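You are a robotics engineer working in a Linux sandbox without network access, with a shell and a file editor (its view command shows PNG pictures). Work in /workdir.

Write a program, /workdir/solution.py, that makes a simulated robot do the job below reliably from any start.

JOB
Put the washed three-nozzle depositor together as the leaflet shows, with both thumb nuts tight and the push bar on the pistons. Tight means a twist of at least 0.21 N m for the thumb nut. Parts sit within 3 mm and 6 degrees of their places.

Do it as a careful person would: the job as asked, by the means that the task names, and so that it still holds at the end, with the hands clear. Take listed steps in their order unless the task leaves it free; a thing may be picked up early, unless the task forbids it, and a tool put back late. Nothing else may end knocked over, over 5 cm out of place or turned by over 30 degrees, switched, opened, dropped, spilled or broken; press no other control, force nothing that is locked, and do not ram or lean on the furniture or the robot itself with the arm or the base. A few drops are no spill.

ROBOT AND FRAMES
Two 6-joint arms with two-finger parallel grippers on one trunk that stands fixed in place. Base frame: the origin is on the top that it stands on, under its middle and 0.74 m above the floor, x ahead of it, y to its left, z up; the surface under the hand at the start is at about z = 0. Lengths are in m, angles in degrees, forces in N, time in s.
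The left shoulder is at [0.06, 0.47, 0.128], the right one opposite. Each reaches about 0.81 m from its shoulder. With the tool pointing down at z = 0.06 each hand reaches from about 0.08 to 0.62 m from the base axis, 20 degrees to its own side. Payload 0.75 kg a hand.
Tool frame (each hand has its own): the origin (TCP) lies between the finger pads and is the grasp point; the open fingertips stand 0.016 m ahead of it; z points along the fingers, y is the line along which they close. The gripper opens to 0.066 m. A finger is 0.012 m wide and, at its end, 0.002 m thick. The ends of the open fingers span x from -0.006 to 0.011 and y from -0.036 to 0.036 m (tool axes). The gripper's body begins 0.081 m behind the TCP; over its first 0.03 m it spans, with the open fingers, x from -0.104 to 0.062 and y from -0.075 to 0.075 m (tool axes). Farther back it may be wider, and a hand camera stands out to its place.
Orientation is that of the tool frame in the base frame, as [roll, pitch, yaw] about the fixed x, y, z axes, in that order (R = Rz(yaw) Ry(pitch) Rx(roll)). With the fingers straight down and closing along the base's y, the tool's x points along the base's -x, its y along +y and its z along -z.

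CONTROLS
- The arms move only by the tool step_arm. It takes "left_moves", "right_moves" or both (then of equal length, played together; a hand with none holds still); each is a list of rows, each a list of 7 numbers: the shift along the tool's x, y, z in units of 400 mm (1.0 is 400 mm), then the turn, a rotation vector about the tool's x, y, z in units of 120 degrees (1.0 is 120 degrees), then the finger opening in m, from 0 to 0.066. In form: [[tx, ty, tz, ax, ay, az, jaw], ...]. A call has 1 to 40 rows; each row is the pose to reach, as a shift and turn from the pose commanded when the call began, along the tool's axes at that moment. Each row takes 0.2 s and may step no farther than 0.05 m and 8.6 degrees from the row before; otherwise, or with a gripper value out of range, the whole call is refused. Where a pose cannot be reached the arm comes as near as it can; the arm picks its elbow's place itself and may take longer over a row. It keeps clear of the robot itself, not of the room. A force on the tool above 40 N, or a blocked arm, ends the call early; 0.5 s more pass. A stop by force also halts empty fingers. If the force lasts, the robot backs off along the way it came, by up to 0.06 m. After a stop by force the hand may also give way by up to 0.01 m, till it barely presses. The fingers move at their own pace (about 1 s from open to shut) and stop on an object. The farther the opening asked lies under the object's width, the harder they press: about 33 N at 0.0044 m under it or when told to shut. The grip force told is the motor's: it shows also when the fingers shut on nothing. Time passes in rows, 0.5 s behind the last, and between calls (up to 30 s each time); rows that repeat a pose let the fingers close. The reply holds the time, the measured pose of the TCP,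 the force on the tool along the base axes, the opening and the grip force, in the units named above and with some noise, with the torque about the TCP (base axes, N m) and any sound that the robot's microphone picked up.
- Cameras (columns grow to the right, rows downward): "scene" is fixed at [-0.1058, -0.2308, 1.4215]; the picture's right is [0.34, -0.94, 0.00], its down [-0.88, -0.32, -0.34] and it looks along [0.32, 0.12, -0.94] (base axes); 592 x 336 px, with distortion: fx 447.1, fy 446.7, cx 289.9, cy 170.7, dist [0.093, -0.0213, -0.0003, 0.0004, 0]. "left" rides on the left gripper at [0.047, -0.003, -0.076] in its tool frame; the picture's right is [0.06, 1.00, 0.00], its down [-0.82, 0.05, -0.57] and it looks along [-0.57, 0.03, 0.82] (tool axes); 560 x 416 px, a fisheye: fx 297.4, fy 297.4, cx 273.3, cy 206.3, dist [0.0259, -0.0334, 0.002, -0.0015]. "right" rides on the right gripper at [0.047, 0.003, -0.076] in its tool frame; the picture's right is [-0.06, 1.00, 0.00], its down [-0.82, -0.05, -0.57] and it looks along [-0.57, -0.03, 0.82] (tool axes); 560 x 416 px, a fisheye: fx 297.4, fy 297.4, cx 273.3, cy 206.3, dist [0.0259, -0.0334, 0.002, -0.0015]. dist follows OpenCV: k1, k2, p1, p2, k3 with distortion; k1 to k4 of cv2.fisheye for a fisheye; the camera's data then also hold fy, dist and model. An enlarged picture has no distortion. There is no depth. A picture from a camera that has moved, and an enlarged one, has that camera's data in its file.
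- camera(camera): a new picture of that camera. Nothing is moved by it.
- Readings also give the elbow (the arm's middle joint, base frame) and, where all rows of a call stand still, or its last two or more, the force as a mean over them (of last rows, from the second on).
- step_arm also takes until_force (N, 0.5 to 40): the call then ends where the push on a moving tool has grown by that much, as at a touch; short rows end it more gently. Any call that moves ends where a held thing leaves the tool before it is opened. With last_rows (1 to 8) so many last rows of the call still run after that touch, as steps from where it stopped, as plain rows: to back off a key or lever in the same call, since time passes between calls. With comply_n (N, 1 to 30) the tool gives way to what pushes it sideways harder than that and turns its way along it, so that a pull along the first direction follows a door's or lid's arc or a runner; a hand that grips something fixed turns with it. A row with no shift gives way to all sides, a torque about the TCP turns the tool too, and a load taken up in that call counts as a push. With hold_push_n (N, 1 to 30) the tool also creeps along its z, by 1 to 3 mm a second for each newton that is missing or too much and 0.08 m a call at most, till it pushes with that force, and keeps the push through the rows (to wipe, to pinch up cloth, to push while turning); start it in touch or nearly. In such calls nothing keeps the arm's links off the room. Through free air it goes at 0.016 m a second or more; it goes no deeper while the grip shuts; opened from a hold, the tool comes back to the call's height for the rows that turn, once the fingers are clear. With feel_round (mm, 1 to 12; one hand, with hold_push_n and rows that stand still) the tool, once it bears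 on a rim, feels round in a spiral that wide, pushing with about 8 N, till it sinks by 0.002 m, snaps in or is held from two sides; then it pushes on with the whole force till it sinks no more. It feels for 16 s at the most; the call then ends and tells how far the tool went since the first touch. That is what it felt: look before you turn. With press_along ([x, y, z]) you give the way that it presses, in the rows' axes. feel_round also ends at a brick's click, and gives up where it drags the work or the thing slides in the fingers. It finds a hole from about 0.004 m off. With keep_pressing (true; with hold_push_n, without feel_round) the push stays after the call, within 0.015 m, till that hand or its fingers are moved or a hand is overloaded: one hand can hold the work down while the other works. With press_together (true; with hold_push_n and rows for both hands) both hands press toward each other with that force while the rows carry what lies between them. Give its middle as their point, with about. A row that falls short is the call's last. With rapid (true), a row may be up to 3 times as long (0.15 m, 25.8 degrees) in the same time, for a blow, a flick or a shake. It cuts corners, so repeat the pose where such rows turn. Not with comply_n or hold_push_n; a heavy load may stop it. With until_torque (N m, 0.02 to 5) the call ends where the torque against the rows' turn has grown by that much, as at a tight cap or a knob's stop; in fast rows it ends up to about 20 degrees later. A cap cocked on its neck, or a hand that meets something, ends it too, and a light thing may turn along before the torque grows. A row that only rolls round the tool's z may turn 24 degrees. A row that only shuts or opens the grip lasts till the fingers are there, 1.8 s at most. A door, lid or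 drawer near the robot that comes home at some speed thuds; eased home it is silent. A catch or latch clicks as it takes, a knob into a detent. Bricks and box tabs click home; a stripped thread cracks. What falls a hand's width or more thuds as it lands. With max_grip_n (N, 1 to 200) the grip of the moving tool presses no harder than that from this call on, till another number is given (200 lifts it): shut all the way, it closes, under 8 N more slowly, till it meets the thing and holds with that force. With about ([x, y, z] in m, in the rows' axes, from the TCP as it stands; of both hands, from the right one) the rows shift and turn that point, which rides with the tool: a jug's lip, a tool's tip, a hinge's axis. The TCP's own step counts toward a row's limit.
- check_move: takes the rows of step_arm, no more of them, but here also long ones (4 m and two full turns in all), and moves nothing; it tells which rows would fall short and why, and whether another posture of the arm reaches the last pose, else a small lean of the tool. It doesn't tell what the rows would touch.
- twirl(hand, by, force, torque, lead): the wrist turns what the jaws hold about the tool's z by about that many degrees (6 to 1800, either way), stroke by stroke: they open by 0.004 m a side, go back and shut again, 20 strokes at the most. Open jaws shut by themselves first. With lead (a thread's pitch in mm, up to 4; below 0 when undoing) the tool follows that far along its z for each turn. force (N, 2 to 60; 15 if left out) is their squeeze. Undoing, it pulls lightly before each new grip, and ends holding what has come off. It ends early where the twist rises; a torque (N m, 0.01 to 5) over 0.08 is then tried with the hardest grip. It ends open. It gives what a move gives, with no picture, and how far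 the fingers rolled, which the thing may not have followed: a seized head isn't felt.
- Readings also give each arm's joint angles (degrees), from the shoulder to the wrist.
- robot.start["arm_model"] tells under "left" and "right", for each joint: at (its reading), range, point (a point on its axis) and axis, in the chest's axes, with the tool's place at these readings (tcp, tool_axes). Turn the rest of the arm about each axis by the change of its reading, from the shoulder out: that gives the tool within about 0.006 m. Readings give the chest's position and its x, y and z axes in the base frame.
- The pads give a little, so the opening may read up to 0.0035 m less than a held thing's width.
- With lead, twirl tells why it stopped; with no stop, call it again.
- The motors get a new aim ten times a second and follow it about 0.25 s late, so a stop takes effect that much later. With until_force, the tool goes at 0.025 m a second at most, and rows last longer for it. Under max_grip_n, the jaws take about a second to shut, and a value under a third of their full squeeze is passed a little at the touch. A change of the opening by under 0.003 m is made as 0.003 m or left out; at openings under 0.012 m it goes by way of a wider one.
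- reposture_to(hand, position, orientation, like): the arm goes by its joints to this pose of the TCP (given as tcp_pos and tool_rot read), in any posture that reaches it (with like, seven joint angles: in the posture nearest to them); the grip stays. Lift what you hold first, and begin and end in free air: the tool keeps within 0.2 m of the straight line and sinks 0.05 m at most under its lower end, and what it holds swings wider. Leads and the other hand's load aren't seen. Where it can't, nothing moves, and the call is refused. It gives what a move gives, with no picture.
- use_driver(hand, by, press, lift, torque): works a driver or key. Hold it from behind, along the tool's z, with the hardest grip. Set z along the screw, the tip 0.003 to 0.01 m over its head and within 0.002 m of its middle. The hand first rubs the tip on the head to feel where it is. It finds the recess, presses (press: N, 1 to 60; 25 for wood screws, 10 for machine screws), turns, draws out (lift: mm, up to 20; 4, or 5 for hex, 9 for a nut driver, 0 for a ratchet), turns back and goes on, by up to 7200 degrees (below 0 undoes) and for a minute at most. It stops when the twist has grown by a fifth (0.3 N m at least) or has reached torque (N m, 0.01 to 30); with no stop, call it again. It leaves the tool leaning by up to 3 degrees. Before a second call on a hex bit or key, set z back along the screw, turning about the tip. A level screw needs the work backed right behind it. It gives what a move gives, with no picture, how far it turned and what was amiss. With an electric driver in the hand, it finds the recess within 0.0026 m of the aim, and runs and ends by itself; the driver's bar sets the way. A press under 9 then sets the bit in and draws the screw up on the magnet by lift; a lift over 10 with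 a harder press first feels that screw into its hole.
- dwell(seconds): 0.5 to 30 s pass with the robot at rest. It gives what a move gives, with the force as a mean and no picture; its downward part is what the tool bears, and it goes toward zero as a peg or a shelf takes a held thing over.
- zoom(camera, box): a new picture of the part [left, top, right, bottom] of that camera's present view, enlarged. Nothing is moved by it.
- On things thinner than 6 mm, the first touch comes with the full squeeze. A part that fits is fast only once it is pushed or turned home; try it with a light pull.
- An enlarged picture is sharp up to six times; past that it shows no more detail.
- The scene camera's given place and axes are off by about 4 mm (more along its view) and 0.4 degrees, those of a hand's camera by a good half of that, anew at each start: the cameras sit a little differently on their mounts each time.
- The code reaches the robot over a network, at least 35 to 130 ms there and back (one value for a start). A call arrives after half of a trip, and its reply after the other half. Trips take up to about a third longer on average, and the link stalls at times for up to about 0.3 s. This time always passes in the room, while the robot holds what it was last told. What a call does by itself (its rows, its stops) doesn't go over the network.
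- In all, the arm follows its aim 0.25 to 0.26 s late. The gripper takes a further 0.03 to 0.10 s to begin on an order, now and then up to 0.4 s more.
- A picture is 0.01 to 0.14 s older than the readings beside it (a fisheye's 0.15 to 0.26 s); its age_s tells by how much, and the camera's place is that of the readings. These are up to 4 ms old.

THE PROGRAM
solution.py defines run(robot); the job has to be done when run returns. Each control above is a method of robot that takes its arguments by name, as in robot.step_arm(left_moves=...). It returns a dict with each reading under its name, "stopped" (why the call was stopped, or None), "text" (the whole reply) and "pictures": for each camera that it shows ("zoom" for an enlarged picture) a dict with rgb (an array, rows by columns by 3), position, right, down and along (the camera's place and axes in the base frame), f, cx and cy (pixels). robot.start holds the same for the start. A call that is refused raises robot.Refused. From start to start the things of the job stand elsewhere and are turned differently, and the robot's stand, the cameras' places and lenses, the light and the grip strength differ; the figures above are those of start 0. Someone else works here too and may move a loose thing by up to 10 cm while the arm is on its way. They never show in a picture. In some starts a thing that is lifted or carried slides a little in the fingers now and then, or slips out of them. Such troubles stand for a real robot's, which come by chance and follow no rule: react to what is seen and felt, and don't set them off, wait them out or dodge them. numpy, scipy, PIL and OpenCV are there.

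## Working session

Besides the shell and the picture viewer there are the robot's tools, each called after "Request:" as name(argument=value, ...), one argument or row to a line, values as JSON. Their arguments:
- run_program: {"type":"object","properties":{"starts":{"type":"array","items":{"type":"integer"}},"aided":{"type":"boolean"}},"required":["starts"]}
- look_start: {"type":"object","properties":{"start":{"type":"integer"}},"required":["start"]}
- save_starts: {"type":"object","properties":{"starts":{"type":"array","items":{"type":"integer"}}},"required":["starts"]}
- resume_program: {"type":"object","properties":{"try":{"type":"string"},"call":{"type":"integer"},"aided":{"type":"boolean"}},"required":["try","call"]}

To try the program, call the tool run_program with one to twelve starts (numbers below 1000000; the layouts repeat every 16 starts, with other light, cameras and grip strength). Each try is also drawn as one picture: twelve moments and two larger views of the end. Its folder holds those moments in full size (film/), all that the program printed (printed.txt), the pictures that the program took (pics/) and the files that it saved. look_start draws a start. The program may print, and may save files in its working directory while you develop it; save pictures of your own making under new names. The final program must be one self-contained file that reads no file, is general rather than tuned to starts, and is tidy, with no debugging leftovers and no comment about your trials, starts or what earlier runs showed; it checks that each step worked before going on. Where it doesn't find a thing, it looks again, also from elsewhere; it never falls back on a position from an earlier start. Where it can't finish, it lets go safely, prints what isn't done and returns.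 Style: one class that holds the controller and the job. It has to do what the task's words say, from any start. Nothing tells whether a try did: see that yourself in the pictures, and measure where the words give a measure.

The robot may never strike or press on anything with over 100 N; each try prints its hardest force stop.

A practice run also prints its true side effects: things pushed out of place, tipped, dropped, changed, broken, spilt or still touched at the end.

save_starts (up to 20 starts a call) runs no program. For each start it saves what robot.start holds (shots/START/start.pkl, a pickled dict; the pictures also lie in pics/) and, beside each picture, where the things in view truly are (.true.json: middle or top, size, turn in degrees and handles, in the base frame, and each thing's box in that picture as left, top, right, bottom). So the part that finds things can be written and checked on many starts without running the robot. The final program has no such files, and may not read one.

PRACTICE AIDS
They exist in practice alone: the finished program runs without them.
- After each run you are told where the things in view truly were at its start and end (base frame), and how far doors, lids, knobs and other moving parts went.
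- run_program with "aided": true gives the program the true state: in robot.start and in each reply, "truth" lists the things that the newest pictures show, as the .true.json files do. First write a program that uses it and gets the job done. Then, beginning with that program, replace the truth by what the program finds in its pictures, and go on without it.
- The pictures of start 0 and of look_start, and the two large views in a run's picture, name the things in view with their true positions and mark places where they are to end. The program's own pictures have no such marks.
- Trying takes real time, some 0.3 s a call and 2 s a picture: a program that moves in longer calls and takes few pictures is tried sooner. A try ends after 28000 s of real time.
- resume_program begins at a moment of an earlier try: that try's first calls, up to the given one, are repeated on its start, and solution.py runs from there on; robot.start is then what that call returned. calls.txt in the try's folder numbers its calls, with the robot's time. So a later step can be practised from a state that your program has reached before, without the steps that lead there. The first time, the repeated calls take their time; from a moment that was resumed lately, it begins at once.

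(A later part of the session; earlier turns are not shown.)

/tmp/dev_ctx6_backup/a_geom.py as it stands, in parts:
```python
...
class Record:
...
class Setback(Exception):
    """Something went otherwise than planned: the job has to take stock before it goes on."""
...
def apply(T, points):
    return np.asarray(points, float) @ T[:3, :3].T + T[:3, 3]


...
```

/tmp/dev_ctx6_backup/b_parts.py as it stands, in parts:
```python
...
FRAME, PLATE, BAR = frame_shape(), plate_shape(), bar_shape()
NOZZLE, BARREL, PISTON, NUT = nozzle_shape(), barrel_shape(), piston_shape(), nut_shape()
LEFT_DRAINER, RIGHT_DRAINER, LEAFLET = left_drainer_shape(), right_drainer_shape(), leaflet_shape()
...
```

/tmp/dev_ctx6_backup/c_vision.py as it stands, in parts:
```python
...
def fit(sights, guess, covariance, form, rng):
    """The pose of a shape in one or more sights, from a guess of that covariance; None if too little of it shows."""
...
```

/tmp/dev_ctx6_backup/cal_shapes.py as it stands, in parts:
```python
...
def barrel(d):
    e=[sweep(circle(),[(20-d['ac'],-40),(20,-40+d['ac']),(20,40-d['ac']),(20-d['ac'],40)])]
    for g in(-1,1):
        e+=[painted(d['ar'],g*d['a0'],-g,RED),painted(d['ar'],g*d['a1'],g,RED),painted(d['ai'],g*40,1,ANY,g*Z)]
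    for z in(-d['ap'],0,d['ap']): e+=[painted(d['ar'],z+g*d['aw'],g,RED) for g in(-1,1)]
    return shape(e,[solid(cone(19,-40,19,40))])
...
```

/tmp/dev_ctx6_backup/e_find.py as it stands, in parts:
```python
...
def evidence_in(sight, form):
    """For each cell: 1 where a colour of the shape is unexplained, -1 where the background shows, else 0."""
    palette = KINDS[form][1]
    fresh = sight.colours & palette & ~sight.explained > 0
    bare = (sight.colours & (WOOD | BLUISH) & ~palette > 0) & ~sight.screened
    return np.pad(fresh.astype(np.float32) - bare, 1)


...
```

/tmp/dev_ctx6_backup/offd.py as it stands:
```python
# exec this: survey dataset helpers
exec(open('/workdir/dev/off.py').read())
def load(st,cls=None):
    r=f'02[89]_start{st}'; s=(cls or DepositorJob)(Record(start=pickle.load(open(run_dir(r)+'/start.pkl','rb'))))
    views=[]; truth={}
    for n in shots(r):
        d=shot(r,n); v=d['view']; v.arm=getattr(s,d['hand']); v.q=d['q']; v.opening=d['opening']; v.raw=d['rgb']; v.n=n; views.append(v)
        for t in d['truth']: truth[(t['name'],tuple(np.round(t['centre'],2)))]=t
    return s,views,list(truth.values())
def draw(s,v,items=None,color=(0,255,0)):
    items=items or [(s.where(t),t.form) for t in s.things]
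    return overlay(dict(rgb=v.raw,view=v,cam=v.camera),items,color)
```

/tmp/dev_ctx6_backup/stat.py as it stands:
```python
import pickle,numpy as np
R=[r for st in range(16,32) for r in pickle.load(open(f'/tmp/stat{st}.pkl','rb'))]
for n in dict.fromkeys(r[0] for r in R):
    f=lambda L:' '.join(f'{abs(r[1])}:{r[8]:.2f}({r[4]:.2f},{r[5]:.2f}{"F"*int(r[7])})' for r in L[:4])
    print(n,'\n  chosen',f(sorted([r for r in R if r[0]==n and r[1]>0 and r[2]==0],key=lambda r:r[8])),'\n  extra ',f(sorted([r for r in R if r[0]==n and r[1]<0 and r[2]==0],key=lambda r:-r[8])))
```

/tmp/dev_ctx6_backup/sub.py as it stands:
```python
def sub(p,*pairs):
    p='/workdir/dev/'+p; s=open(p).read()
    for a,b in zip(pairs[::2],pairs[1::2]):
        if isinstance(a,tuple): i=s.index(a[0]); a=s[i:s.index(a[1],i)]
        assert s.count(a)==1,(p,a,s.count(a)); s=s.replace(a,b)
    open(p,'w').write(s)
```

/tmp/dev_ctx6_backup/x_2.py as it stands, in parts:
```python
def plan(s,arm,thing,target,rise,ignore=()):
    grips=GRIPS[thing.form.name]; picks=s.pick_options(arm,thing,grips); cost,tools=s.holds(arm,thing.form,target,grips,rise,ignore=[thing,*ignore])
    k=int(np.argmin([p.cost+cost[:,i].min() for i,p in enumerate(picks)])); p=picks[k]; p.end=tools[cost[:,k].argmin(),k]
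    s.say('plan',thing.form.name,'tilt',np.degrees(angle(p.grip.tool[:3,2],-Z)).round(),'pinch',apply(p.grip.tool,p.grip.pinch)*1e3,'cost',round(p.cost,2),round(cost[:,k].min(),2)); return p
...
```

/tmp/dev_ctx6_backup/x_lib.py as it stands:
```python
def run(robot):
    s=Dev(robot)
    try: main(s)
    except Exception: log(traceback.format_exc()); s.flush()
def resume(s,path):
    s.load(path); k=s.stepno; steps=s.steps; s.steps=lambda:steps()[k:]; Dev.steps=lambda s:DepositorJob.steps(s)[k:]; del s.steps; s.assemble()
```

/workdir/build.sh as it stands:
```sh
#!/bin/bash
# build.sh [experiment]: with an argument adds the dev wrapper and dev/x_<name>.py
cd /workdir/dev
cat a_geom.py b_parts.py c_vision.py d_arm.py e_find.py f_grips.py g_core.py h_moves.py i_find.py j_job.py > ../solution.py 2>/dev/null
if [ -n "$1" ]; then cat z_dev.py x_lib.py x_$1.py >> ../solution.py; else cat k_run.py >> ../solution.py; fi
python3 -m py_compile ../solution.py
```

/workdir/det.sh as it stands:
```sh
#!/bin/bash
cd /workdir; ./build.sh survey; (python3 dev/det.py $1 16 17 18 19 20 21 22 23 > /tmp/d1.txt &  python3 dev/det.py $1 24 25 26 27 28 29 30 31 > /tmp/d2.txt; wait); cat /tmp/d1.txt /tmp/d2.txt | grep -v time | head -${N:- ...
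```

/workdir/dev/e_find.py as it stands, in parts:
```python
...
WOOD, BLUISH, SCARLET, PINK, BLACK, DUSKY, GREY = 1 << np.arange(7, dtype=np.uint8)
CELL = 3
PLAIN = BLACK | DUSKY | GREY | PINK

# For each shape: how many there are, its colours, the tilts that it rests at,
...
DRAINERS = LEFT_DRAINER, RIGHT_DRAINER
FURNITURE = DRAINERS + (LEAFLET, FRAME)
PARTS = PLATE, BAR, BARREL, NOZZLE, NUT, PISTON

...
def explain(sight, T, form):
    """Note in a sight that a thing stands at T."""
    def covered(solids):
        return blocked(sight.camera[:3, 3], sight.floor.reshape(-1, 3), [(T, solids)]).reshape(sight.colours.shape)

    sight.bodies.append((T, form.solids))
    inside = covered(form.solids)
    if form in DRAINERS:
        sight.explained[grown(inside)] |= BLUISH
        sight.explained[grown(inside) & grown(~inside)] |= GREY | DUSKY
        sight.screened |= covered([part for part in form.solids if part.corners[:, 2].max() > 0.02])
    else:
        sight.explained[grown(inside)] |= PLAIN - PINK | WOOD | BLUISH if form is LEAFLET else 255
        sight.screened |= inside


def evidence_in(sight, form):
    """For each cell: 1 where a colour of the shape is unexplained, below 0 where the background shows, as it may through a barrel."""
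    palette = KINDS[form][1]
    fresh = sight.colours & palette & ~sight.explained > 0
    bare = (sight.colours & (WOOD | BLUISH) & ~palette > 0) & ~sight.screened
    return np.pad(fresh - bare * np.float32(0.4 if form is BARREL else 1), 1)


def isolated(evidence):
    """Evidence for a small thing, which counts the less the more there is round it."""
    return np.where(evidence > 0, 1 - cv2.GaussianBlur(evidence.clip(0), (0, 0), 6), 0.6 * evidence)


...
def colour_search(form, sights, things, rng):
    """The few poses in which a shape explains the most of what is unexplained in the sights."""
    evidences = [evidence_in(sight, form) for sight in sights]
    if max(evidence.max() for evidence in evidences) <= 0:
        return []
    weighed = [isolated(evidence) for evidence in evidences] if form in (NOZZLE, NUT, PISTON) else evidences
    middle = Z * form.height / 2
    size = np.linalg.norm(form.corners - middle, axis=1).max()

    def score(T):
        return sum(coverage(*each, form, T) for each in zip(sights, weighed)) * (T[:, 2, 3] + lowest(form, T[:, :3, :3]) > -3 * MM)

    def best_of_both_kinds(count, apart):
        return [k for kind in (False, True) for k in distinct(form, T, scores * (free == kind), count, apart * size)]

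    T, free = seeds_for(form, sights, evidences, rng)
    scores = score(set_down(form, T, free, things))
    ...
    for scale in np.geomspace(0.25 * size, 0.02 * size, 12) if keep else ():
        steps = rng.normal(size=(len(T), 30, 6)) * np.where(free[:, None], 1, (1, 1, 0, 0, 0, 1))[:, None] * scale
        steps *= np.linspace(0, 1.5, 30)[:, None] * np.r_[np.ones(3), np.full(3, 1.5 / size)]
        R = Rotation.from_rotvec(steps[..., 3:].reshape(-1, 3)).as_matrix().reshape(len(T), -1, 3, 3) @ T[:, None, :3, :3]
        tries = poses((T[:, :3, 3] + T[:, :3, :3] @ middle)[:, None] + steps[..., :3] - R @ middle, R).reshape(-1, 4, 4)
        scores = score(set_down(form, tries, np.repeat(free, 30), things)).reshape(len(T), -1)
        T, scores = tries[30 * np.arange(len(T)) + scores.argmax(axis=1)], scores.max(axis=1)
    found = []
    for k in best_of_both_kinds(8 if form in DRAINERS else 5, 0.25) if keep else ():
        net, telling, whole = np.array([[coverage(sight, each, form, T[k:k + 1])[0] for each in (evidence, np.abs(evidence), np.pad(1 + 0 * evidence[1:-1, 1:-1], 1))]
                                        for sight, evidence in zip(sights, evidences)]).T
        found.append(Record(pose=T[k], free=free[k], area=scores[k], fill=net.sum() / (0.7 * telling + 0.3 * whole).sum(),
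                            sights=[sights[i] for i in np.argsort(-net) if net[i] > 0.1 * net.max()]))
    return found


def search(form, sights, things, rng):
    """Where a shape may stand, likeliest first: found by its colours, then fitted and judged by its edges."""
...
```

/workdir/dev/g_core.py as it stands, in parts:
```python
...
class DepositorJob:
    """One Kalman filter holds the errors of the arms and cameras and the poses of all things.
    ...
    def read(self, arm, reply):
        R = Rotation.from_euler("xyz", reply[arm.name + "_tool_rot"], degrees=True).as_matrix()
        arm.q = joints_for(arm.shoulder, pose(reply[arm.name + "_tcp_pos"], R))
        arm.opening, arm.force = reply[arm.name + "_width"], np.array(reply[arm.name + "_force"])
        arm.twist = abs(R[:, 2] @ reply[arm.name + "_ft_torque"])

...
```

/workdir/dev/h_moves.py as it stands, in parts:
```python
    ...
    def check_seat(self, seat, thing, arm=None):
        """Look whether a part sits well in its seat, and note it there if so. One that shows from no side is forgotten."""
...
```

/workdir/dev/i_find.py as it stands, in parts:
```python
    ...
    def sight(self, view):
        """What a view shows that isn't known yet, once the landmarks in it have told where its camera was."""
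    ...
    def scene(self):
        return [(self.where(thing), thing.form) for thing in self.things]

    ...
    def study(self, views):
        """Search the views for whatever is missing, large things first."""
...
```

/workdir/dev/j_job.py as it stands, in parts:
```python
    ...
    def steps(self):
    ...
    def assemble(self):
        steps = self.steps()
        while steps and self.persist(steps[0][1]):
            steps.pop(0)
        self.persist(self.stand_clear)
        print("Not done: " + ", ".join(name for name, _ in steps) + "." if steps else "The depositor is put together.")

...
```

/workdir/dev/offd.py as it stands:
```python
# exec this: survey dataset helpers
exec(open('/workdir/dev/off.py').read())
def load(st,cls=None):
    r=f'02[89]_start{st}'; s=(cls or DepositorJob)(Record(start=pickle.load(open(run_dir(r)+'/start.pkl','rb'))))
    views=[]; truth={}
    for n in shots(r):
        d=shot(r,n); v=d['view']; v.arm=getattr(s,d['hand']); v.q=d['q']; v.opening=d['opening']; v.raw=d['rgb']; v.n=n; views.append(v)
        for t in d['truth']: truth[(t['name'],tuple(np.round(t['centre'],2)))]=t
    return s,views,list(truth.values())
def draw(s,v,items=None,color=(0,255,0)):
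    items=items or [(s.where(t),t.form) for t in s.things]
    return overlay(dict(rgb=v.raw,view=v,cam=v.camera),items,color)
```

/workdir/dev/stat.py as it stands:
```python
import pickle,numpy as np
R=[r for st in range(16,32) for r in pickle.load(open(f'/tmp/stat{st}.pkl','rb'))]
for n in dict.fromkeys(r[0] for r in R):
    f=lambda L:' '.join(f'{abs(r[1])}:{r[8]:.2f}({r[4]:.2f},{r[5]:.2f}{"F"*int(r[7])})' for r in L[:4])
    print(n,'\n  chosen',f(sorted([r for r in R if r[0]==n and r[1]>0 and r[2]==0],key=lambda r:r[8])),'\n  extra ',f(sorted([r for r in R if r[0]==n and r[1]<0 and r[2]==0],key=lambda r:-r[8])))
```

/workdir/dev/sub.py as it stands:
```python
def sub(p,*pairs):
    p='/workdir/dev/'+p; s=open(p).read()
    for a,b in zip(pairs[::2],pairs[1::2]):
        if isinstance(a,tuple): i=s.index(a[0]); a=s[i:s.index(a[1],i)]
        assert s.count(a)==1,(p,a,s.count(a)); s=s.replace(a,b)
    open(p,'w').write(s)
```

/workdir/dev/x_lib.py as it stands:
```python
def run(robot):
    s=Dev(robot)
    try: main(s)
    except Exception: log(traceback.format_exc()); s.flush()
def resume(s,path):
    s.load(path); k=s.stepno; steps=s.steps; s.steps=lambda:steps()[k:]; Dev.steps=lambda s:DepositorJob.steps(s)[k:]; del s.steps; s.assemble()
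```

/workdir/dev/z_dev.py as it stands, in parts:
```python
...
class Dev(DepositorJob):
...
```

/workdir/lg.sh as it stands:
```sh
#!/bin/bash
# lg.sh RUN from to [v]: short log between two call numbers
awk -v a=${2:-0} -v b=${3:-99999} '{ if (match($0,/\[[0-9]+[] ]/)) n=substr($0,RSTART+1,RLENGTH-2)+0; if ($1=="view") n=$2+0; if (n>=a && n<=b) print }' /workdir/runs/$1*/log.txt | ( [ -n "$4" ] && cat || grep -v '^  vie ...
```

```bash
cd /workdir; cat > /tmp/e1.py <<'EOF'
exec(open('/workdir/dev/sub.py').read())
sub('e_find.py',
"PARTS = PLATE, BAR, BARREL, NOZZLE, NUT, PISTON","PARTS = PLATE, BAR, NOZZLE, NUT, BARREL, PISTON",
"np.float32(0.4 if form is BARREL else 1)","np.float32(0.7 if form is BARREL else 1)",
"""    weighed = [isolated(evidence) for evidence in evidences] if form in (NOZZLE, NUT, PISTON) else evidences
""","""    weighed = [isolated(evidence) for evidence in evidences] if form in (NOZZLE, NUT, PISTON) else evidences
    if form is BARREL:
        weighed = [evidence * np.pad(np.float32(1 + 2 * (sight.colours & (SCARLET | PINK) > 0)), 1) for sight, evidence in zip(sights, evidences)]
""")
EOF
python3 /tmp/e1.py; for s in 2 3 4; do echo; echo seed $s; SEED=$s ./det.sh | cut -c1-140; done; python3 dev/stat.py | tail -12
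```

```text
seed 2
16 barrel NONE
16 barrel NONE
16 MISSING barrel
17 thumb nut NONE
17 barrel NONE
17 thumb nut NONE
17 barrel NONE
17 MISSING barrel
17 MISSING thumb nut
19 nozzle BAD e[  93 -599   -9] tilt 178/0 free sup 0.54 fill 0.91 area 6773 n5 merit 0.60 [ 425. -363.   32.]
19 barrel NONE
19 piston NONE
19 barrel NONE
19 piston NONE
19 MISSING barrel
19 MISSING piston
20 barrel NONE
20 barrel NONE
20 barrel NONE
20 barrel NONE
20 MISSING barrel
22 barrel NONE
22 barrel NONE
22 barrel NONE
22 barrel NONE
22 MISSING barrel
24 barrel NONE
24 barrel NONE
24 MISSING barrel
25 barrel NONE
25 barrel NONE
25 MISSING barrel
26 barrel NONE
26 barrel NONE
26 MISSING barrel
27 barrel drainer BAD e[19 27 -6] tilt 7/0 flat sup 0.71 fill 0.89 area 329642 n1 merit 0.86 [357. 336.  18.]
27 barrel NONE
27 barrel NONE
27 MISSING barrel
28 barrel NONE
28 barrel NONE
28 MISSING barrel
16 time 15 17 time 17 18 time 14 19 time 16 20 time 16 21 time 14 22 time 15 23 time 14 

seed 3
16 barrel NONE
16 barrel NONE
16 MISSING barrel
17 thumb nut NONE
19 nozzle BAD e[  91 -597   -1] tilt 170/0 free sup 0.51 fill 0.90 area 7070 n5 merit 0.57 [ 423. -360.   39.]
19 piston NONE
19 piston BAD e[-111  593   37] tilt 9/0 free sup 0.29 fill 0.62 area 2157 n2 merit 0.37 [334. 358. 111.]
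20 barrel NONE
20 barrel NONE
20 barrel NONE
20 barrel NONE
20 MISSING barrel
21 barrel NONE
21 barrel NONE
21 MISSING barrel
22 barrel NONE
22 barrel NONE
22 MISSING barrel
24 barrel NONE
24 barrel NONE
24 MISSING barrel
25 barrel NONE
27 barrel drainer BAD e[19 27 -6] tilt 7/0 flat sup 0.71 fill 0.88 area 329909 n1 merit 0.86 [357. 336.  18.]
27 barrel NONE
27 barrel NONE
27 MISSING barrel
28 barrel NONE
28 barrel NONE
28 MISSING barrel
29 piston BAD e[ 5 -3 -9] tilt 59/51 free sup 0.36 fill 0.55 area 2433 n4 merit 0.43 [ 509. -133.   43.]
16 time 15 17 time 15 18 time 14 19 time 15 20 time 15 21 time 15 22 time 13 23 time 14 

seed 4
16 barrel NONE
16 barrel NONE
16 MISSING barrel
17 thumb nut NONE
19 nozzle BAD e[  91 -594   -4] tilt 158/0 free sup 0.47 fill 0.90 area 6962 n5 merit 0.53 [ 423. -358.   36.]
19 piston BAD e[-435  294  -63] tilt 100/0 free sup 0.30 fill 0.65 area 1656 n2 merit 0.39 [11. 57. 11.]
20 barrel NONE
20 barrel NONE
20 barrel NONE
20 barrel NONE
20 MISSING barrel
22 barrel NONE
22 barrel NONE
22 barrel NONE
22 barrel NONE
22 MISSING barrel
24 barrel NONE
25 barrel NONE
27 barrel drainer BAD e[19 27 -6] tilt 7/0 flat sup 0.71 fill 0.88 area 330457 n1 merit 0.86 [357. 336.  18.]
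27 barrel NONE
27 barrel NONE
27 MISSING barrel
28 barrel NONE
28 barrel NONE
28 MISSING barrel
29 piston BAD e[ 5 -1 -8] tilt 58/51 free sup 0.37 fill 0.63 area 2652 n4 merit 0.45 [ 509. -132.   44.]
16 time 16 17 time 16 18 time 14 19 time 13 20 time 15 21 time 14 22 time 15 23 time 14 
nozzle 
  chosen 19:0.53(0.47,0.90F) 27:0.67(0.50,0.83) 17:0.67(0.49,0.93) 29:0.69(0.51,0.89) 
  extra  19:0.68(0.51,0.89) 20:0.34(0.30,0.81F) 25:0.31(0.30,0.68F)
thumb nut 
  chosen 29:0.61(0.43,0.87) 25:0.65(0.48,0.84) 20:0.66(0.48,0.87) 19:0.68(0.49,0.92) 
  extra  19:0.53(0.40,0.87F) 17:0.36(0.27,0.64F)
barrel 
  chosen 29:0.48(0.36,0.63) 19:0.49(0.36,0.67) 19:0.50(0.38,0.62) 28:0.52(0.38,0.72) 
  extra  22:0.68(0.53,0.73)
piston 
  chosen 19:0.39(0.30,0.65F) 27:0.43(0.34,0.64F) 18:0.45(0.37,0.56F) 29:0.45(0.37,0.63F) 
  extra  23:0.48(0.33,0.75)
```

```bash
cd /workdir; cat > /tmp/e1.py <<'EOF'
exec(open('/workdir/dev/sub.py').read())
sub('e_find.py',
"PARTS = PLATE, BAR, NOZZLE, NUT, BARREL, PISTON","PARTS = PLATE, BAR, BARREL, NOZZLE, NUT, PISTON",
"np.float32(0.7 if form is BARREL else 1)","np.float32(BW if form is BARREL else 1)",
"1 + 2 * (sight","1 + RW * (sight",
"|= PLAIN - PINK | WOOD | BLUISH if form is LEAFLET else 255","= 255",
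"best_of_both_kinds(8 if form in DRAINERS else 5, 0.25)","best_of_both_kinds(8 if form in DRAINERS else NB, AP if form is BARREL else 0.25)",
"CELL = 3\n","CELL = 3\nBW,RW,NB,AP=1,0,5,.25\n")
EOF
python3 /tmp/e1.py; ./build.sh survey; cat > dev/det2.py <<'EOF'
# barrel search options
exec(open('/workdir/dev/offd.py').read())
import copy
OPTS=[(1,0,5,.25),(1,2,5,.25),(.6,2,5,.25),(1,2,5,.6),(.6,2,8,.6),(.6,4,5,.6)]
for st in map(int,sys.argv[1:]):
    s,V,tr=load(st); allp=PARTS; PARTS=(PLATE,BAR); s.study(V); PARTS=allp
    S0=[s.sight(v) for v in V]; bs=[np.array(t['centre']) for t in tr if t['name']=='depositor barrel']; out=[]
    for BW,RW,NB,AP in OPTS:
        bad=0
        for seed in (1,2):
            rng=np.random.default_rng(seed); S=[Record(**dict(g.__dict__,explained=g.explained.copy(),screened=g.screened.copy(),bodies=list(g.bodies))) for g in S0]; sc=s.scene()
            for k in range(3):
                f=search(BARREL,S,sc,rng)
                if not f: bad+=1; continue
                T=f[0].fit.pose; bad+=10*(min(np.linalg.norm(apply(T,Z*.04)-b) for b in bs)>.016)
                for g in S: explain(g,T,BARREL)
        out.append(bad)
    print(st,out,flush=True)
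EOF
(python3 dev/det2.py 16 17 18 19 20 21 22 23 > /tmp/d1.txt &  python3 dev/det2.py 24 25 26 27 28 29 30 31 > /tmp/d2.txt; wait); cat /tmp/d1.txt /tmp/d2.txt
```

```text
16 [np.int64(0), np.int64(0), 6, np.int64(0), np.int64(0), 6]
17 [np.int64(0), np.int64(0), np.int64(2), np.int64(0), np.int64(0), np.int64(0)]
18 [np.int64(0), np.int64(0), np.int64(2), np.int64(0), np.int64(0), np.int64(4)]
19 [np.int64(0), np.int64(0), np.int64(4), np.int64(0), np.int64(0), 6]
20 [np.int64(0), np.int64(1), np.int64(4), np.int64(0), np.int64(4), np.int64(4)]
21 [np.int64(0), np.int64(0), np.int64(0), np.int64(0), np.int64(0), np.int64(0)]
22 [np.int64(0), np.int64(0), np.int64(2), np.int64(0), np.int64(0), np.int64(2)]
23 [np.int64(0), np.int64(0), np.int64(0), np.int64(0), np.int64(0), np.int64(0)]
24 [np.int64(0), np.int64(0), np.int64(1), np.int64(0), np.int64(0), np.int64(2)]
25 [np.int64(0), np.int64(0), np.int64(2), np.int64(0), np.int64(0), np.int64(0)]
26 [np.int64(0), np.int64(0), np.int64(0), np.int64(0), np.int64(0), np.int64(0)]
27 [np.int64(0), np.int64(0), np.int64(0), np.int64(0), np.int64(0), np.int64(0)]
28 [np.int64(2), np.int64(1), np.int64(0), np.int64(2), np.int64(0), np.int64(1)]
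29 [np.int64(0), np.int64(0), np.int64(2), np.int64(0), np.int64(0), np.int64(0)]
30 [np.int64(0), np.int64(0), np.int64(0), np.int64(0), np.int64(0), np.int64(0)]
31 [np.int64(0), np.int64(0), np.int64(0), np.int64(0), np.int64(0), np.int64(0)]
```

```bash
cd /workdir; cat > /tmp/e1.py <<'EOF'
exec(open('/workdir/dev/sub.py').read())
sub('e_find.py',
"fresh - bare * np.float32(BW if form is BARREL else 1), 1)","fresh.astype(np.float32) - bare, 1)",
"below 0 where the background shows, as it may through a barrel.","-1 where the background shows, else 0.",
("    if form is BARREL:\n        weighed","    middle = Z"),"",
"else NB, AP if form is BARREL else 0.25)","else 5, 0.5 if form is BARREL else 0.25)",
"BW,RW,NB,AP=1,0,5,.25\n","")
EOF
python3 /tmp/e1.py; for s in 2 3; do echo; echo seed $s; SEED=$s ./det.sh | cut -c1-140; done
./build.sh all
```

```text
seed 2
27 barrel drainer BAD e[19 27 -6] tilt 7/0 flat sup 0.71 fill 0.89 area 329642 n1 merit 0.86 [357. 336.  18.]
28 barrel NONE
29 piston BAD e[ 5  3 -6] tilt 53/45 free sup 0.39 fill 0.61 area 2801 n4 merit 0.47 [ 514. -181.   49.]
30 piston BAD e[ 1  2 -8] tilt 0/0 flat sup 0.48 fill 0.56 area 3759 n4 merit 0.60 [ 447. -131.   66.]
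         ok  e[1 2 0] tilt 0/0 flat sup 0.45 fill 0.56 area 3901 n5 merit 0.56
16 time 14 17 time 15 18 time 14 19 time 13 20 time 13 21 time 14 22 time 13 23 time 14 

seed 3
27 barrel drainer BAD e[19 27 -6] tilt 7/0 flat sup 0.71 fill 0.88 area 329909 n1 merit 0.86 [357. 336.  18.]
28 barrel NONE
28 piston NONE
16 time 14 17 time 15 18 time 14 19 time 13 20 time 13 21 time 14 22 time 13 23 time 14 
```

```bash
cd /workdir; cat > dev/x_10.py <<'EOF'
def main(s):
    count={}
    plain=Dev.line_up
    def line_up(s,plan):
        k=count[plan.thing.form.name]=count.get(plan.thing.form.name,0)+1
        if plan.thing.form is NOZZLE and k==2: raise Setback('injected')
        if plan.thing.form is BARREL and k==1: raise Setback('injected')
        plain(s,plan)
    Dev.line_up=line_up
    Dev.steps=lambda s:DepositorJob.steps(s)[:4]
    s.assemble()
EOF
./build.sh 10
```

```text
(no output)
```

Request:
run_program(
  starts=[9,13],
  aided=true,
)

```text
start 9: the program ran to its end; ended at 787 s after 433 calls; force stops 1, the hardest at 48 N; side effects: none; picture: runs/030_start9/film.png
truly, at the start (base frame, m): depositor frame middle [0.235, 0.048, 0.086], turned 164.0 degrees; depositor nozzle middle [0.319, 0.373, 0.04], turned -92.0 degrees; depositor barrel middle [0.168, 0.346, 0.02], turned -95.0 degrees; depositor piston middle [0.536, -0.326, 0.011], turned 92.0 degrees; depositor nozzle middle [0.317, 0.311, 0.04], turned -92.0 degrees; depositor barrel middle [0.249, 0.41, 0.048], turned 100.0 degrees; depositor piston middle [0.408, -0.452, 0.011], turned -16.0 degrees; depositor nozzle middle [0.315, 0.25, 0.04], turned -92.0 degrees; depositor barrel middle [0.489, 0.223, 0.037], turned -153.0 degrees; depositor piston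 middle [0.411, -0.312, 0.074], turned -87.0 degrees; clamp plate middle [0.263, -0.248, 0.024], turned -87.0 degrees; push bar middle [0.339, -0.243, 0.027], turned -87.0 degrees; thumb nut middle [0.447, 0.29, 0.012], turned 105.0 degrees; thumb nut middle [0.227, 0.19, 0.009], turned 24.0 degrees; depositor leaflet middle [0.604, 0.036, 0.133], turned -92.0 degrees; barrel drainer middle [0.329, 0.311, 0.024], turned -92.0 degrees
truly, at the end (base frame, m): depositor frame middle [0.256, 0.028, 0.086], turned -158.0 degrees; depositor nozzle middle [0.204, 0.007, 0.054], turned -82.0 degrees; depositor barrel middle [0.168, 0.346, 0.02], turned -95.0 degrees; depositor piston middle [0.536, -0.326, 0.011], turned 92.0 degrees; depositor nozzle middle [0.256, 0.029, 0.054], turned -54.0 degrees; depositor barrel middle [0.249, 0.411, 0.048], turned 100.0 degrees; depositor piston middle [0.408, -0.452, 0.011], turned -16.0 degrees; depositor nozzle middle [0.057, 0.105, 0.012], turned -107.0 degrees; depositor barrel middle [0.489, 0.223, 0.037], turned -153.0 degrees; depositor piston middle [0.411, -0.312, 0.074], turned -87.0 degrees; clamp plate middle [0.263, -0.248, 0.024], turned -87.0 degrees; push bar middle [0.339, -0.243, 0.027], turned -87.0 degrees; thumb nut middle [0.447, 0.29, 0.011], turned 106.0 degrees; thumb nut middle [0.236, 0.146, 0.014], turned -94.0 degrees; barrel drainer middle [0.327, 0.312, 0.024], turned -92.0 degrees; piston drainer middle [0.335, -0.243, 0.01], turned -87.0 degrees
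Setback: injected.
Setback: the nozzle is no longer where it was.
Setback: the right arm was stopped on its way: out of reach.
Setback: the nozzle slipped in the hand.
Setback: the nozzle is no longer where it was.
Setback: the nozzle is no longer where it was.
Setback: the nozzle is no longer where it was.
Setback: the nozzle is no longer where it was.
Not done: the nozzles, the barrels.

start 13: the program ran to its end; ended at 530 s after 395 calls; force stops 0; side effects: none; picture: runs/030_start13/film.png
truly, at the start (base frame, m): depositor frame middle [0.339, 0.049, 0.086], turned -172.0 degrees; depositor nozzle middle [0.328, 0.362, 0.04], turned -90.0 degrees; depositor barrel middle [0.445, 0.369, 0.048], turned -143.0 degrees; depositor piston middle [0.51, -0.181, 0.055], turned 164.0 degrees; depositor nozzle middle [0.328, 0.3, 0.04], turned -90.0 degrees; depositor barrel middle [0.235, 0.318, 0.048], turned 138.0 degrees; depositor piston middle [0.505, -0.128, 0.052], turned 83.0 degrees; depositor nozzle middle [0.328, 0.239, 0.04], turned -90.0 degrees; depositor barrel middle [0.325, 0.156, 0.02], turned -5.0 degrees; depositor piston middle [0.444, -0.294, 0.074], turned -172.0 degrees; clamp plate middle [0.268, -0.25, 0.024], turned -90.0 degrees; push bar middle [0.344, -0.25, 0.027], turned -90.0 degrees; thumb nut middle [0.255, 0.408, 0.012], turned 58.0 degrees; thumb nut middle [0.461, 0.263, 0.011], turned 169.0 degrees; piston drainer middle [0.34, -0.25, 0.01], turned -90.0 degrees; barrel drainer middle [0.34, 0.3, 0.024], turned -90.0 degrees
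truly, at the end (base frame, m): depositor frame middle [0.317, 0.061, 0.086], turned -155.0 degrees; depositor nozzle middle [0.367, 0.084, 0.054], turned 159.0 degrees; depositor barrel middle [0.267, 0.037, 0.102], turned -122.0 degrees; depositor piston middle [0.51, -0.181, 0.055], turned 164.0 degrees; depositor nozzle middle [0.267, 0.036, 0.054], turned -78.0 degrees; depositor barrel middle [0.316, 0.06, 0.102], turned -166.0 degrees; depositor piston middle [0.505, -0.128, 0.052], turned 83.0 degrees; depositor nozzle middle [0.316, 0.061, 0.054], turned -40.0 degrees; depositor barrel middle [0.368, 0.084, 0.102], turned 85.0 degrees; depositor piston middle [0.444, -0.294, 0.074], turned -172.0 degrees; clamp plate middle [0.268, -0.25, 0.024], turned -90.0 degrees; push bar middle [0.344, -0.25, 0.027], turned -90.0 degrees; thumb nut middle [0.255, 0.408, 0.012], turned 60.0 degrees; thumb nut middle [0.461, 0.263, 0.011], turned 169.0 degrees; barrel drainer middle [0.338, 0.3, 0.024], turned -90.0 degrees; piston drainer middle [0.34, -0.25, 0.01], turned -90.0 degrees
Setback: injected.
Setback: the left arm was stopped on its way: out of reach.
Setback: injected.
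The depositor is put together.
```

```bash
cd /workdir; W=200 ./lg.sh 030_start9 0 9999 | cut -c1-220 | head -130
```

```text
[0 t0] SURVEY None
 found barrel drainer [324 306 24] tilt 0 sup 0.75 fill 0.89 | off 7 tilt 0
 found piston drainer [ 345 -241 9] tilt 0 sup 0.82 fill 0.73 | off 10 tilt 0
 found leaflet [605 45 133] tilt 0 sup 0.76 fill 0.80 | off 9 tilt 0
 found frame [237 51 85] tilt 0 sup 0.51 fill 0.79 | off 4 tilt 0
 found clamp plate [ 269 -244 24] tilt 0 sup 0.73 fill 0.85 | off 7 tilt 0
 found push bar [ 345 -239 27] tilt 0 sup 0.59 fill 0.81 | off 7 tilt 0
 found barrel [165 350 20] tilt 90 sup 0.66 fill 0.83 | off 5 tilt 90
 found barrel [489 231 37] tilt 122 sup 0.62 fill 0.71 | off 8 tilt 60
 found barrel [246 415 47] tilt 0 sup 0.49 fill 0.87 | off 6 tilt 0
 found nozzle [315 317 40] tilt 0 sup 0.59 fill 0.89 | off 6 tilt 0
 found nozzle [316 379 40] tilt 0 sup 0.58 fill 0.93 | off 6 tilt 0
 found nozzle [314 255 40] tilt 0 sup 0.55 fill 0.79 | off 5 tilt 0
 found thumb nut [227 194 8] tilt 0 sup 0.64 fill 0.85 | off 4 tilt 0
 found thumb nut [446 298 12] tilt 38 sup 0.45 fill 0.80 | off 9 tilt 44
 found piston [ 418 -307 73] tilt 0 sup 0.63 fill 0.60 | off 9 tilt 0
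 found piston [ 543 -318 11] tilt 95 sup 0.54 fill 0.69 | off 11 tilt 95
 found piston [ 420 -446 11] tilt 95 sup 0.43 fill 0.62 | off 14 tilt 95
[39 t61] surveyed; missing []
[39 t61] saved step1.pkl
[39 t61] PICK frame left tilt -15 z 56 cost 0.00 from [236.88 52.35 -0.07] 0 to [270. 40. 0.] TABLE -155
[47 t75] picked True 0.0578
[63 t94] frame est [257.75 32.56 85.52] tilt 0.0 yaw -156.7 T[0.256, 0.028, 0.086] tilt 0 yaw -158.0 awk [0.86]
[63 t94] saved step2.pkl
[63 t94] PICK nozzle left tilt 15 z 38 cost 1.10 from [315.99 378.56 17.94] 0 to [206.34 10.4 32.01] 
[70 t108] picked True 0.0284
(-0.5 0.4 32.6|5) (-0.2 -0.2 27.4|0) (0.1 0.4 24.9|6) (0.1 0.8 22.4|5) (0.7 0.7 18.8|6) (0.5 0.3 14.9|5) (0.9 0.7 11.1|5) (0.7 1.0 6.9|5) (1.0 0.7 4.4|5) (0.6 0.6 0.8|9) (0.7 0.6 0.6|17) [92 t131] low
[96 t134] SEAT True nozzle est [206.03 10.07 54. ] tilt 0.0 yaw -156.8 T[0.204, 0.007, 0.054] tilt 0 yaw -82.0
[96 t134] PICK nozzle left tilt 0 z 38 cost 0.89 from [313.93 254.99 17.79] 0 to [257.5 32.15 32.02] 
[103 t146] picked True 0.0284
[108 t153] SETBACK Setback('injected')
[108 t153] saved sb108.pkl
[110 t158] SURVEY [257.6 32.44 32. ]
[121 t176] surveyed; missing []
(-0.4 -1.3 25.6|4) (-0.5 -0.5 18.5|5) (0.6 -0.5 12.4|5) (-0.7 -0.4 8.7|5) (-0.2 0.0 5.9|5) (0.3 -0.3 4.2|14) (0.5 -3.7 4.0|19) [130 t199] lowered 4.0 elbow 116
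[132 t202] SURVEY [100.52 121.3 4.01]
 found nozzle [101 126 22] tilt 0 sup 0.66 fill 0.54 | off 1 tilt 0
 found thumb nut [226 193 8] tilt 0 sup 0.66 fill 0.89 | off 3 tilt 0
[143 t226] surveyed; missing []
[143 t226] PICK nozzle left tilt 15 z 38 cost 1.24 from [101.46 125.88 -0.07] 0 to [258.18 31.2 32.05] 
[147 t237] SETBACK Setback('the nozzle is no longer where it was')
[147 t237] saved sb147.pkl
[148 t240] SURVEY [101.46 125.88 -0.07]
 [150] step_arm: right hand out of reach, approached as far as the arm can: row 21 (row 21: the arm would meet the robot's body; short by 0.035 m and 6.0 degrees)
[150 t250] SETBACK in recover Setback('the right arm was stopped on its way: out of reach')
[151 t252] SURVEY [101.46 125.88 -0.07]
 found nozzle [227 195 23] tilt 172 sup 0.51 fill 0.87 | off 149 tilt 0
 found clamp plate [ 269 -245 24] tilt 0 sup 0.75 fill 0.68 | off 7 tilt 0
 found push bar [ 345 -240 27] tilt 0 sup 0.60 fill 0.82 | off 7 tilt 0
 found barrel [165 349 20] tilt 90 sup 0.61 fill 0.80 | off 4 tilt 90
 found barrel [490 231 36] tilt 121 sup 0.64 fill 0.63 | off 8 tilt 60
 found barrel [245 415 48] tilt 0 sup 0.51 fill 0.73 | off 6 tilt 0
 found nozzle [315 317 40] tilt 0 sup 0.65 fill 0.78 | off 5 tilt 0
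 found nozzle [ 419 -306 31] tilt 172 sup 0.52 fill 0.90 | off 381 tilt 0
 found thumb nut [227 193 8] tilt 0 sup 0.64 fill 0.90 | off 3 tilt 0
 found thumb nut [446 297 12] tilt 38 sup 0.44 fill 0.74 | off 7 tilt 41
 found piston [ 544 -323 11] tilt 95 sup 0.51 fill 0.63 | off 8 tilt 95
 found piston [ 420 -447 11] tilt 95 sup 0.43 fill 0.59 | off 13 tilt 95
 found clamp plate [ 270 -245 24] tilt 0 sup 0.77 fill 0.74 | off 8 tilt 0
 found push bar [ 346 -239 27] tilt 0 sup 0.59 fill 0.82 | off 8 tilt 0
 found barrel [165 349 20] tilt 90 sup 0.63 fill 0.81 | off 4 tilt 90
 found barrel [490 231 36] tilt 121 sup 0.64 fill 0.68 | off 8 tilt 60
 found barrel [245 415 48] tilt 0 sup 0.51 fill 0.76 | off 6 tilt 0
 found nozzle [315 317 40] tilt 0 sup 0.62 fill 0.82 | off 6 tilt 0
 found nozzle [ 418 -307 33] tilt 174 sup 0.50 fill 0.91 | off 380 tilt 0
 found thumb nut [227 194 8] tilt 0 sup 0.62 fill 0.84 | off 4 tilt 0
 found thumb nut [446 299 12] tilt 38 sup 0.55 fill 0.75 | off 9 tilt 41
 found piston [ 544 -319 10] tilt 95 sup 0.58 fill 0.62 | off 11 tilt 95
 found piston [ 421 -446 10] tilt 95 sup 0.42 fill 0.60 | off 14 tilt 95
[240 t423] surveyed; missing ['piston']
[240 t423] PICK nozzle left tilt 15 z 38 cost 0.56 from [315.14 317.44 17.79] 0 to [258.39 31.86 31.96] 
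[248 t436] picked True 0.0284
 [250] step_arm: stopped in row 6 (left hand): the held thing left the tool
[250 t440] SETBACK Setback('the nozzle slipped in the hand')
[250 t440] saved sb250.pkl
[253 t445] SURVEY [322.43 302.62 109.14]
 found barrel [245 416 48] tilt 0 sup 0.56 fill 0.76 | off 6 tilt 0
 found nozzle [314 317 40] tilt 0 sup 0.69 fill 0.79 | off 6 tilt 0
 found thumb nut [227 193 8] tilt 0 sup 0.69 fill 0.92 | off 4 tilt 0
 found thumb nut [446 298 12] tilt 38 sup 0.60 fill 0.82 | off 8 tilt 38
 found clamp plate [ 269 -244 24] tilt 0 sup 0.77 fill 0.99 | off 8 tilt 0
 found push bar [ 345 -239 27] tilt 0 sup 0.60 fill 0.81 | off 8 tilt 0
 found barrel [165 349 20] tilt 90 sup 0.64 fill 0.80 | off 5 tilt 90
 found barrel [245 416 48] tilt 0 sup 0.54 fill 0.80 | off 6 tilt 0
 found barrel [489 231 37] tilt 59 sup 0.61 fill 0.66 | off 8 tilt 60
 found nozzle [314 318 40] tilt 0 sup 0.64 fill 0.78 | off 6 tilt 0
 found nozzle [226 196 22] tilt 170 sup 0.44 fill 0.91 | off 148 tilt 0
 found thumb nut [446 299 6] tilt 12 sup 0.41 fill 0.71 | off 10 tilt 38
 found thumb nut [ 259 -290 74] tilt 70 sup 0.43 fill 0.50 | off 485 tilt 0
 found piston [ 418 -306 74] tilt 0 sup 0.61 fill 0.59 | off 9 tilt 0
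 found piston [ 415 -446 11] tilt 95 sup 0.55 fill 0.65 | off 9 tilt 95
 found piston [ 543 -319 12] tilt 95 sup 0.60 fill 0.57 | off 9 tilt 95
[303 t534] surveyed; missing []
[303 t534] PICK nozzle left tilt -15 z 38 cost 1.60 from [314.03 317.67 17.84] 0 to [258.24 31.95 31.93] 
[311 t549] picked True 0.0284
(-0.4 0.1 32.9|5) (-0.2 0.3 29.4|5) (-0.7 0.4 25.8|6) (-0.6 0.7 22.5|5) (-1.3 -0.3 19.6|6) (-1.5 0.3 15.9|6) (-1.8 -0.6 11.1|6) (-1.6 -1.1 10.2|15) (-1.6 -1.1 10.1|19) [330 t568] lowered 10.1 elbow 93
[334 t572] SEAT False nozzle est [258.54 33.54 56.36] tilt 2.1 yaw -156.6 T[0.256, 0.028, 0.054] tilt 0 yaw -55.0
[337 t576] SEAT False nozzle est [258.62 32.02 58.89] tilt 1.8 yaw -156.5 T[0.256, 0.028, 0.054] tilt 0 yaw -55.0
[337 t576] PICK nozzle right tilt -15 z 38 cost 1.08 from [259.03 31.48 36.9 ] 2 to [259.6 31.25 31.89] 
[348 t594] picked True 0.0284
(1.5 0.6 2.8|9) (1.5 0.6 2.8|12) (1.4 0.6 2.7|19) [352 t597] lowered 2.7 elbow 76
[356 t601] SEAT True nozzle est [260.66 32.18 53.89] tilt 0.1 yaw -157.2 T[0.256, 0.029, 0.054] tilt 0 yaw -54.0
[356 t601] PICK nozzle right tilt 135 z 36 cost 15.76 from [224.67 199.2 43.53] 170 to [ 128. -125. 15.] TABLE 0
[359 t615] SETBACK Setback('the nozzle is no longer where it was')
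[359 t615] saved sb359.pkl
[360 t618] SURVEY [224.67 199.2 43.53]
 found nozzle [226 198 20] tilt 160 sup 0.43 fill 0.88 | off 175 tilt 0
[371 t638] surveyed; missing []
[371 t638] PICK nozzle right tilt 120 z 36 cost 10.64 from [224.24 205.4 40.93] 160 to [ 172. -125. 15.] TABLE 180
[375 t657] SETBACK Setback('the nozzle is no longer where it was')
[375 t657] saved sb375.pkl
[376 t660] SURVEY [224.24 205.4 40.93]
 found nozzle [227 193 22] tilt 174 sup 0.56 fill 0.94 | off 169 tilt 0
[387 t682] surveyed; missing []
[387 t682] PICK nozzle left tilt -150 z 36 cost 12.46 from [227.17 190.35 44.18] 174 to [203. 150. 15.] TABLE 0
 [394] step_arm: stops so far: 1, the hardest at 48 N | stopped in row 1 (left hand): the force on the tool passed its limit at 48 N (the readings are from after the stop)
[397 t704] picked True 0.0268
(-0.7 -0.1 0.0|5) (1.4 -0.1 0.3|6) (2.0 -0.7 0.5|14) [408 t720] lowered -2.0 elbow 127
[412 t724] PICK nozzle left tilt 60 z 38 cost 2.66 from [203.77 149.7 12.83] 90 to [309.6 53.42 31.84] 
[416 t736] SETBACK Setback('the nozzle is no longer where it was')
[416 t736] saved sb416.pkl
[417 t739] SURVEY [203.77 149.7 12.83]
 found nozzle [234 146 24] tilt 165 sup 0.37 fill 0.45 | off 123 tilt 0
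[429 t767] surveyed; missing []
[429 t767] PICK nozzle left tilt 120 z 36 cost 8.69 from [232.33 140.41 45.32] 165 to [247. 150. 15.] TABLE 180
[432 t781] SETBACK Setback('the nozzle is no longer where it was')
[432 t781] saved sb432.pkl
[432 t781] saved step3.pkl
[433 t787] saved step4.pkl
```

```bash
cd /workdir; W=230 ./lg.sh 030_start13 0 9999 | grep -v "^(" | cut -c1-220 | head -70; grep -h "out of reach" runs/0[23]*/log.txt | grep -o "(row.*" | sed 's/row [0-9]*//g; s/short by.*//' | sort | uniq -c
```

```text
[0 t0] SURVEY None
 found barrel drainer [338 300 24] tilt 0 sup 0.77 fill 0.92 | off 2 tilt 0
 found piston drainer [ 339 -251 9] tilt 0 sup 0.87 fill 0.84 | off 2 tilt 0
 found leaflet [615 24 133] tilt 0 sup 0.53 fill 0.80 | off 2 tilt 0
 found frame [340 48 86] tilt 0 sup 0.48 fill 0.74 | off 2 tilt 0
 found clamp plate [ 267 -252 24] tilt 0 sup 0.74 fill 1.00 | off 2 tilt 0
 found push bar [ 343 -252 27] tilt 0 sup 0.53 fill 0.85 | off 2 tilt 0
 found barrel [324 156 20] tilt 90 sup 0.68 fill 0.82 | off 1 tilt 90
 found barrel [445 369 48] tilt 0 sup 0.50 fill 0.78 | off 0 tilt 0
 found barrel [234 318 47] tilt 0 sup 0.46 fill 0.59 | off 1 tilt 0
 found nozzle [328 300 40] tilt 0 sup 0.65 fill 0.85 | off 0 tilt 0
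 found nozzle [328 362 40] tilt 0 sup 0.58 fill 0.89 | off 1 tilt 0
 found nozzle [328 238 40] tilt 0 sup 0.55 fill 0.83 | off 1 tilt 0
 found thumb nut [461 262 12] tilt 38 sup 0.65 fill 0.86 | off 1 tilt 38
 found thumb nut [255 408 12] tilt 47 sup 0.64 fill 0.94 | off 0 tilt 47
 found piston [ 506 -130 51] tilt 51 sup 0.54 fill 0.58 | off 2 tilt 51
 found piston [ 511 -182 54] tilt 48 sup 0.50 fill 0.70 | off 2 tilt 45
 found piston [ 444 -296 74] tilt 0 sup 0.48 fill 0.71 | off 2 tilt 0
[39 t59] surveyed; missing []
[39 t59] saved step1.pkl
[39 t59] PICK frame left tilt -15 z 56 cost 0.00 from [338.93 48.13 -0.06] 0 to [315. 55. 0.] TABLE 28
[50 t76] picked True 0.0579
[66 t90] frame est [316.43 59.33 85.53] tilt 0.0 yaw 25.5 T[0.317, 0.061, 0.086] tilt 0 yaw -155.0 awk [0.88]
[66 t90] saved step2.pkl
[66 t90] PICK nozzle left tilt 15 z 38 cost 1.18 from [327.65 299.83 17.94] 0 to [265.9 35.22 32.02] 
[73 t101] picked True 0.0284
[103 t127] SEAT True nozzle est [265.97 35.32 54.01] tilt 0.0 yaw 25.5 T[0.267, 0.036, 0.054] tilt 0 yaw -80.0
[103 t127] PICK nozzle left tilt 0 z 38 cost 0.87 from [327.5 238.03 17.76] 0 to [316.53 59.41 32.03] 
[113 t140] picked True 0.0284
[118 t147] SETBACK Setback('injected')
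[118 t147] saved sb118.pkl
[120 t152] SURVEY [317.45 59.13 32.03]
 found barrel [324 156 20] tilt 90 sup 0.65 fill 0.89 | off 1 tilt 90
[131 t173] surveyed; missing []
[143 t202] SURVEY [125.07 121.81 0.5 ]
 [150] step_arm: left hand out of reach, approached as far as the arm can: row 20 (row 20: the arm would meet the robot's body; short by 0.004 m and 2.0 degrees) | head pan, tilt: [14.0, 59.5]
[150 t215] SETBACK in recover Setback('the left arm was stopped on its way: out of reach')
[151 t217] SURVEY [125.07 121.81 0.5 ]
 found nozzle [123 129 22] tilt 9 sup 0.52 fill 0.49 | off 2 tilt 0
[162 t236] surveyed; missing []
[162 t236] PICK nozzle left tilt 15 z 38 cost 1.13 from [123.59 132.91 -0.16] 9 to [316.38 59.55 32.02] 
[170 t252] picked True 0.0283
[203 t282] SEAT True nozzle est [315.73 59.87 54.02] tilt 0.1 yaw 25.3 T[0.317, 0.06, 0.054] tilt 0 yaw -42.0
[203 t282] PICK nozzle left tilt 15 z 38 cost 1.09 from [327.63 361.55 17.62] 0 to [366.37 83.86 32.08] 
[213 t295] picked True 0.0283
[243 t323] SEAT True nozzle est [366.5 84.11 54.07] tilt 0.1 yaw 25.4 T[0.367, 0.084, 0.054] tilt 0 yaw 159.0
[246 t326] SEAT True nozzle est [265.21 35.34 53.95] tilt 0.1 yaw 25.4 T[0.267, 0.036, 0.054] tilt 0 yaw -80.0
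[247 t326] SEAT True nozzle est [315.81 58.35 54.01] tilt 0.1 yaw 25.3 T[0.317, 0.06, 0.054] tilt 0 yaw -42.0
[248 t326] SEAT True nozzle est [367.5 82.96 54.07] tilt 0.1 yaw 25.4 T[0.367, 0.084, 0.054] tilt 0 yaw 159.0
[248 t326] saved step3.pkl
[248 t326] PICK barrel left tilt 0 z 64 cost 0.02 from [444.85 368.73 8.25] 0 to [266.29 34.97 61.95] 
[258 t341] picked True 0.038
[263 t350] SETBACK Setback('injected')
[263 t350] saved sb263.pkl
[265 t354] SURVEY [266.09 35.19 61.95]
[276 t377] surveyed; missing []
[288 t399] SURVEY [125.58 124.18 1.1 ]
 found barrel [125 125 40] tilt 0 sup 0.54 fill 0.53 | off 2 tilt 0
[298 t417] surveyed; missing []
[298 t417] PICK barrel left tilt 15 z 64 cost 0.06 from [124.95 124.91 -0.29] 0 to [265.56 34.5 61.9 ] 
[305 t428] picked True 0.038
[327 t451] SEAT True barrel est [265.8 34.24 101.9 ] tilt 0.1 yaw 25.3 T[0.267, 0.037, 0.102] tilt 0 yaw -122.0
[327 t451] PICK barrel left tilt 15 z 64 cost 0.07 from [234.3 317.93 7.35] 0 to [316.49 58.17 61.98] 
[335 t463] picked True 0.0381
[358 t485] SEAT True barrel est [315.69 58.77 101.98] tilt 0.1 yaw 25.4 T[0.316, 0.06, 0.102] tilt 0 yaw -166.0
[358 t485] PICK barrel left tilt 60 z 64 cost 1.00 from [321.21 115.76 19.86] 90 to [366.34 82.81 62.06] 
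[368 t500] picked True 0.0377
[389 t524] SEAT True barrel est [366.59 81.96 102.07] tilt 0.1 yaw 25.3 T[0.368, 0.084, 0.102] tilt 180 yaw 85.0
[392 t527] SEAT True barrel est [265.54 30.84 101.89] tilt 0.1 yaw 25.7 T[0.267, 0.037, 0.102] tilt 0 yaw -122.0
[393 t527] SEAT True barrel est [315.84 54.7 101.97] tilt 0.1 yaw 25.7 T[0.316, 0.06, 0.102] tilt 0 yaw -166.0
      1 (: joint 5 at its end (1 is at the shoulder); 
      8 (: the arm would meet the robot's body; 
```

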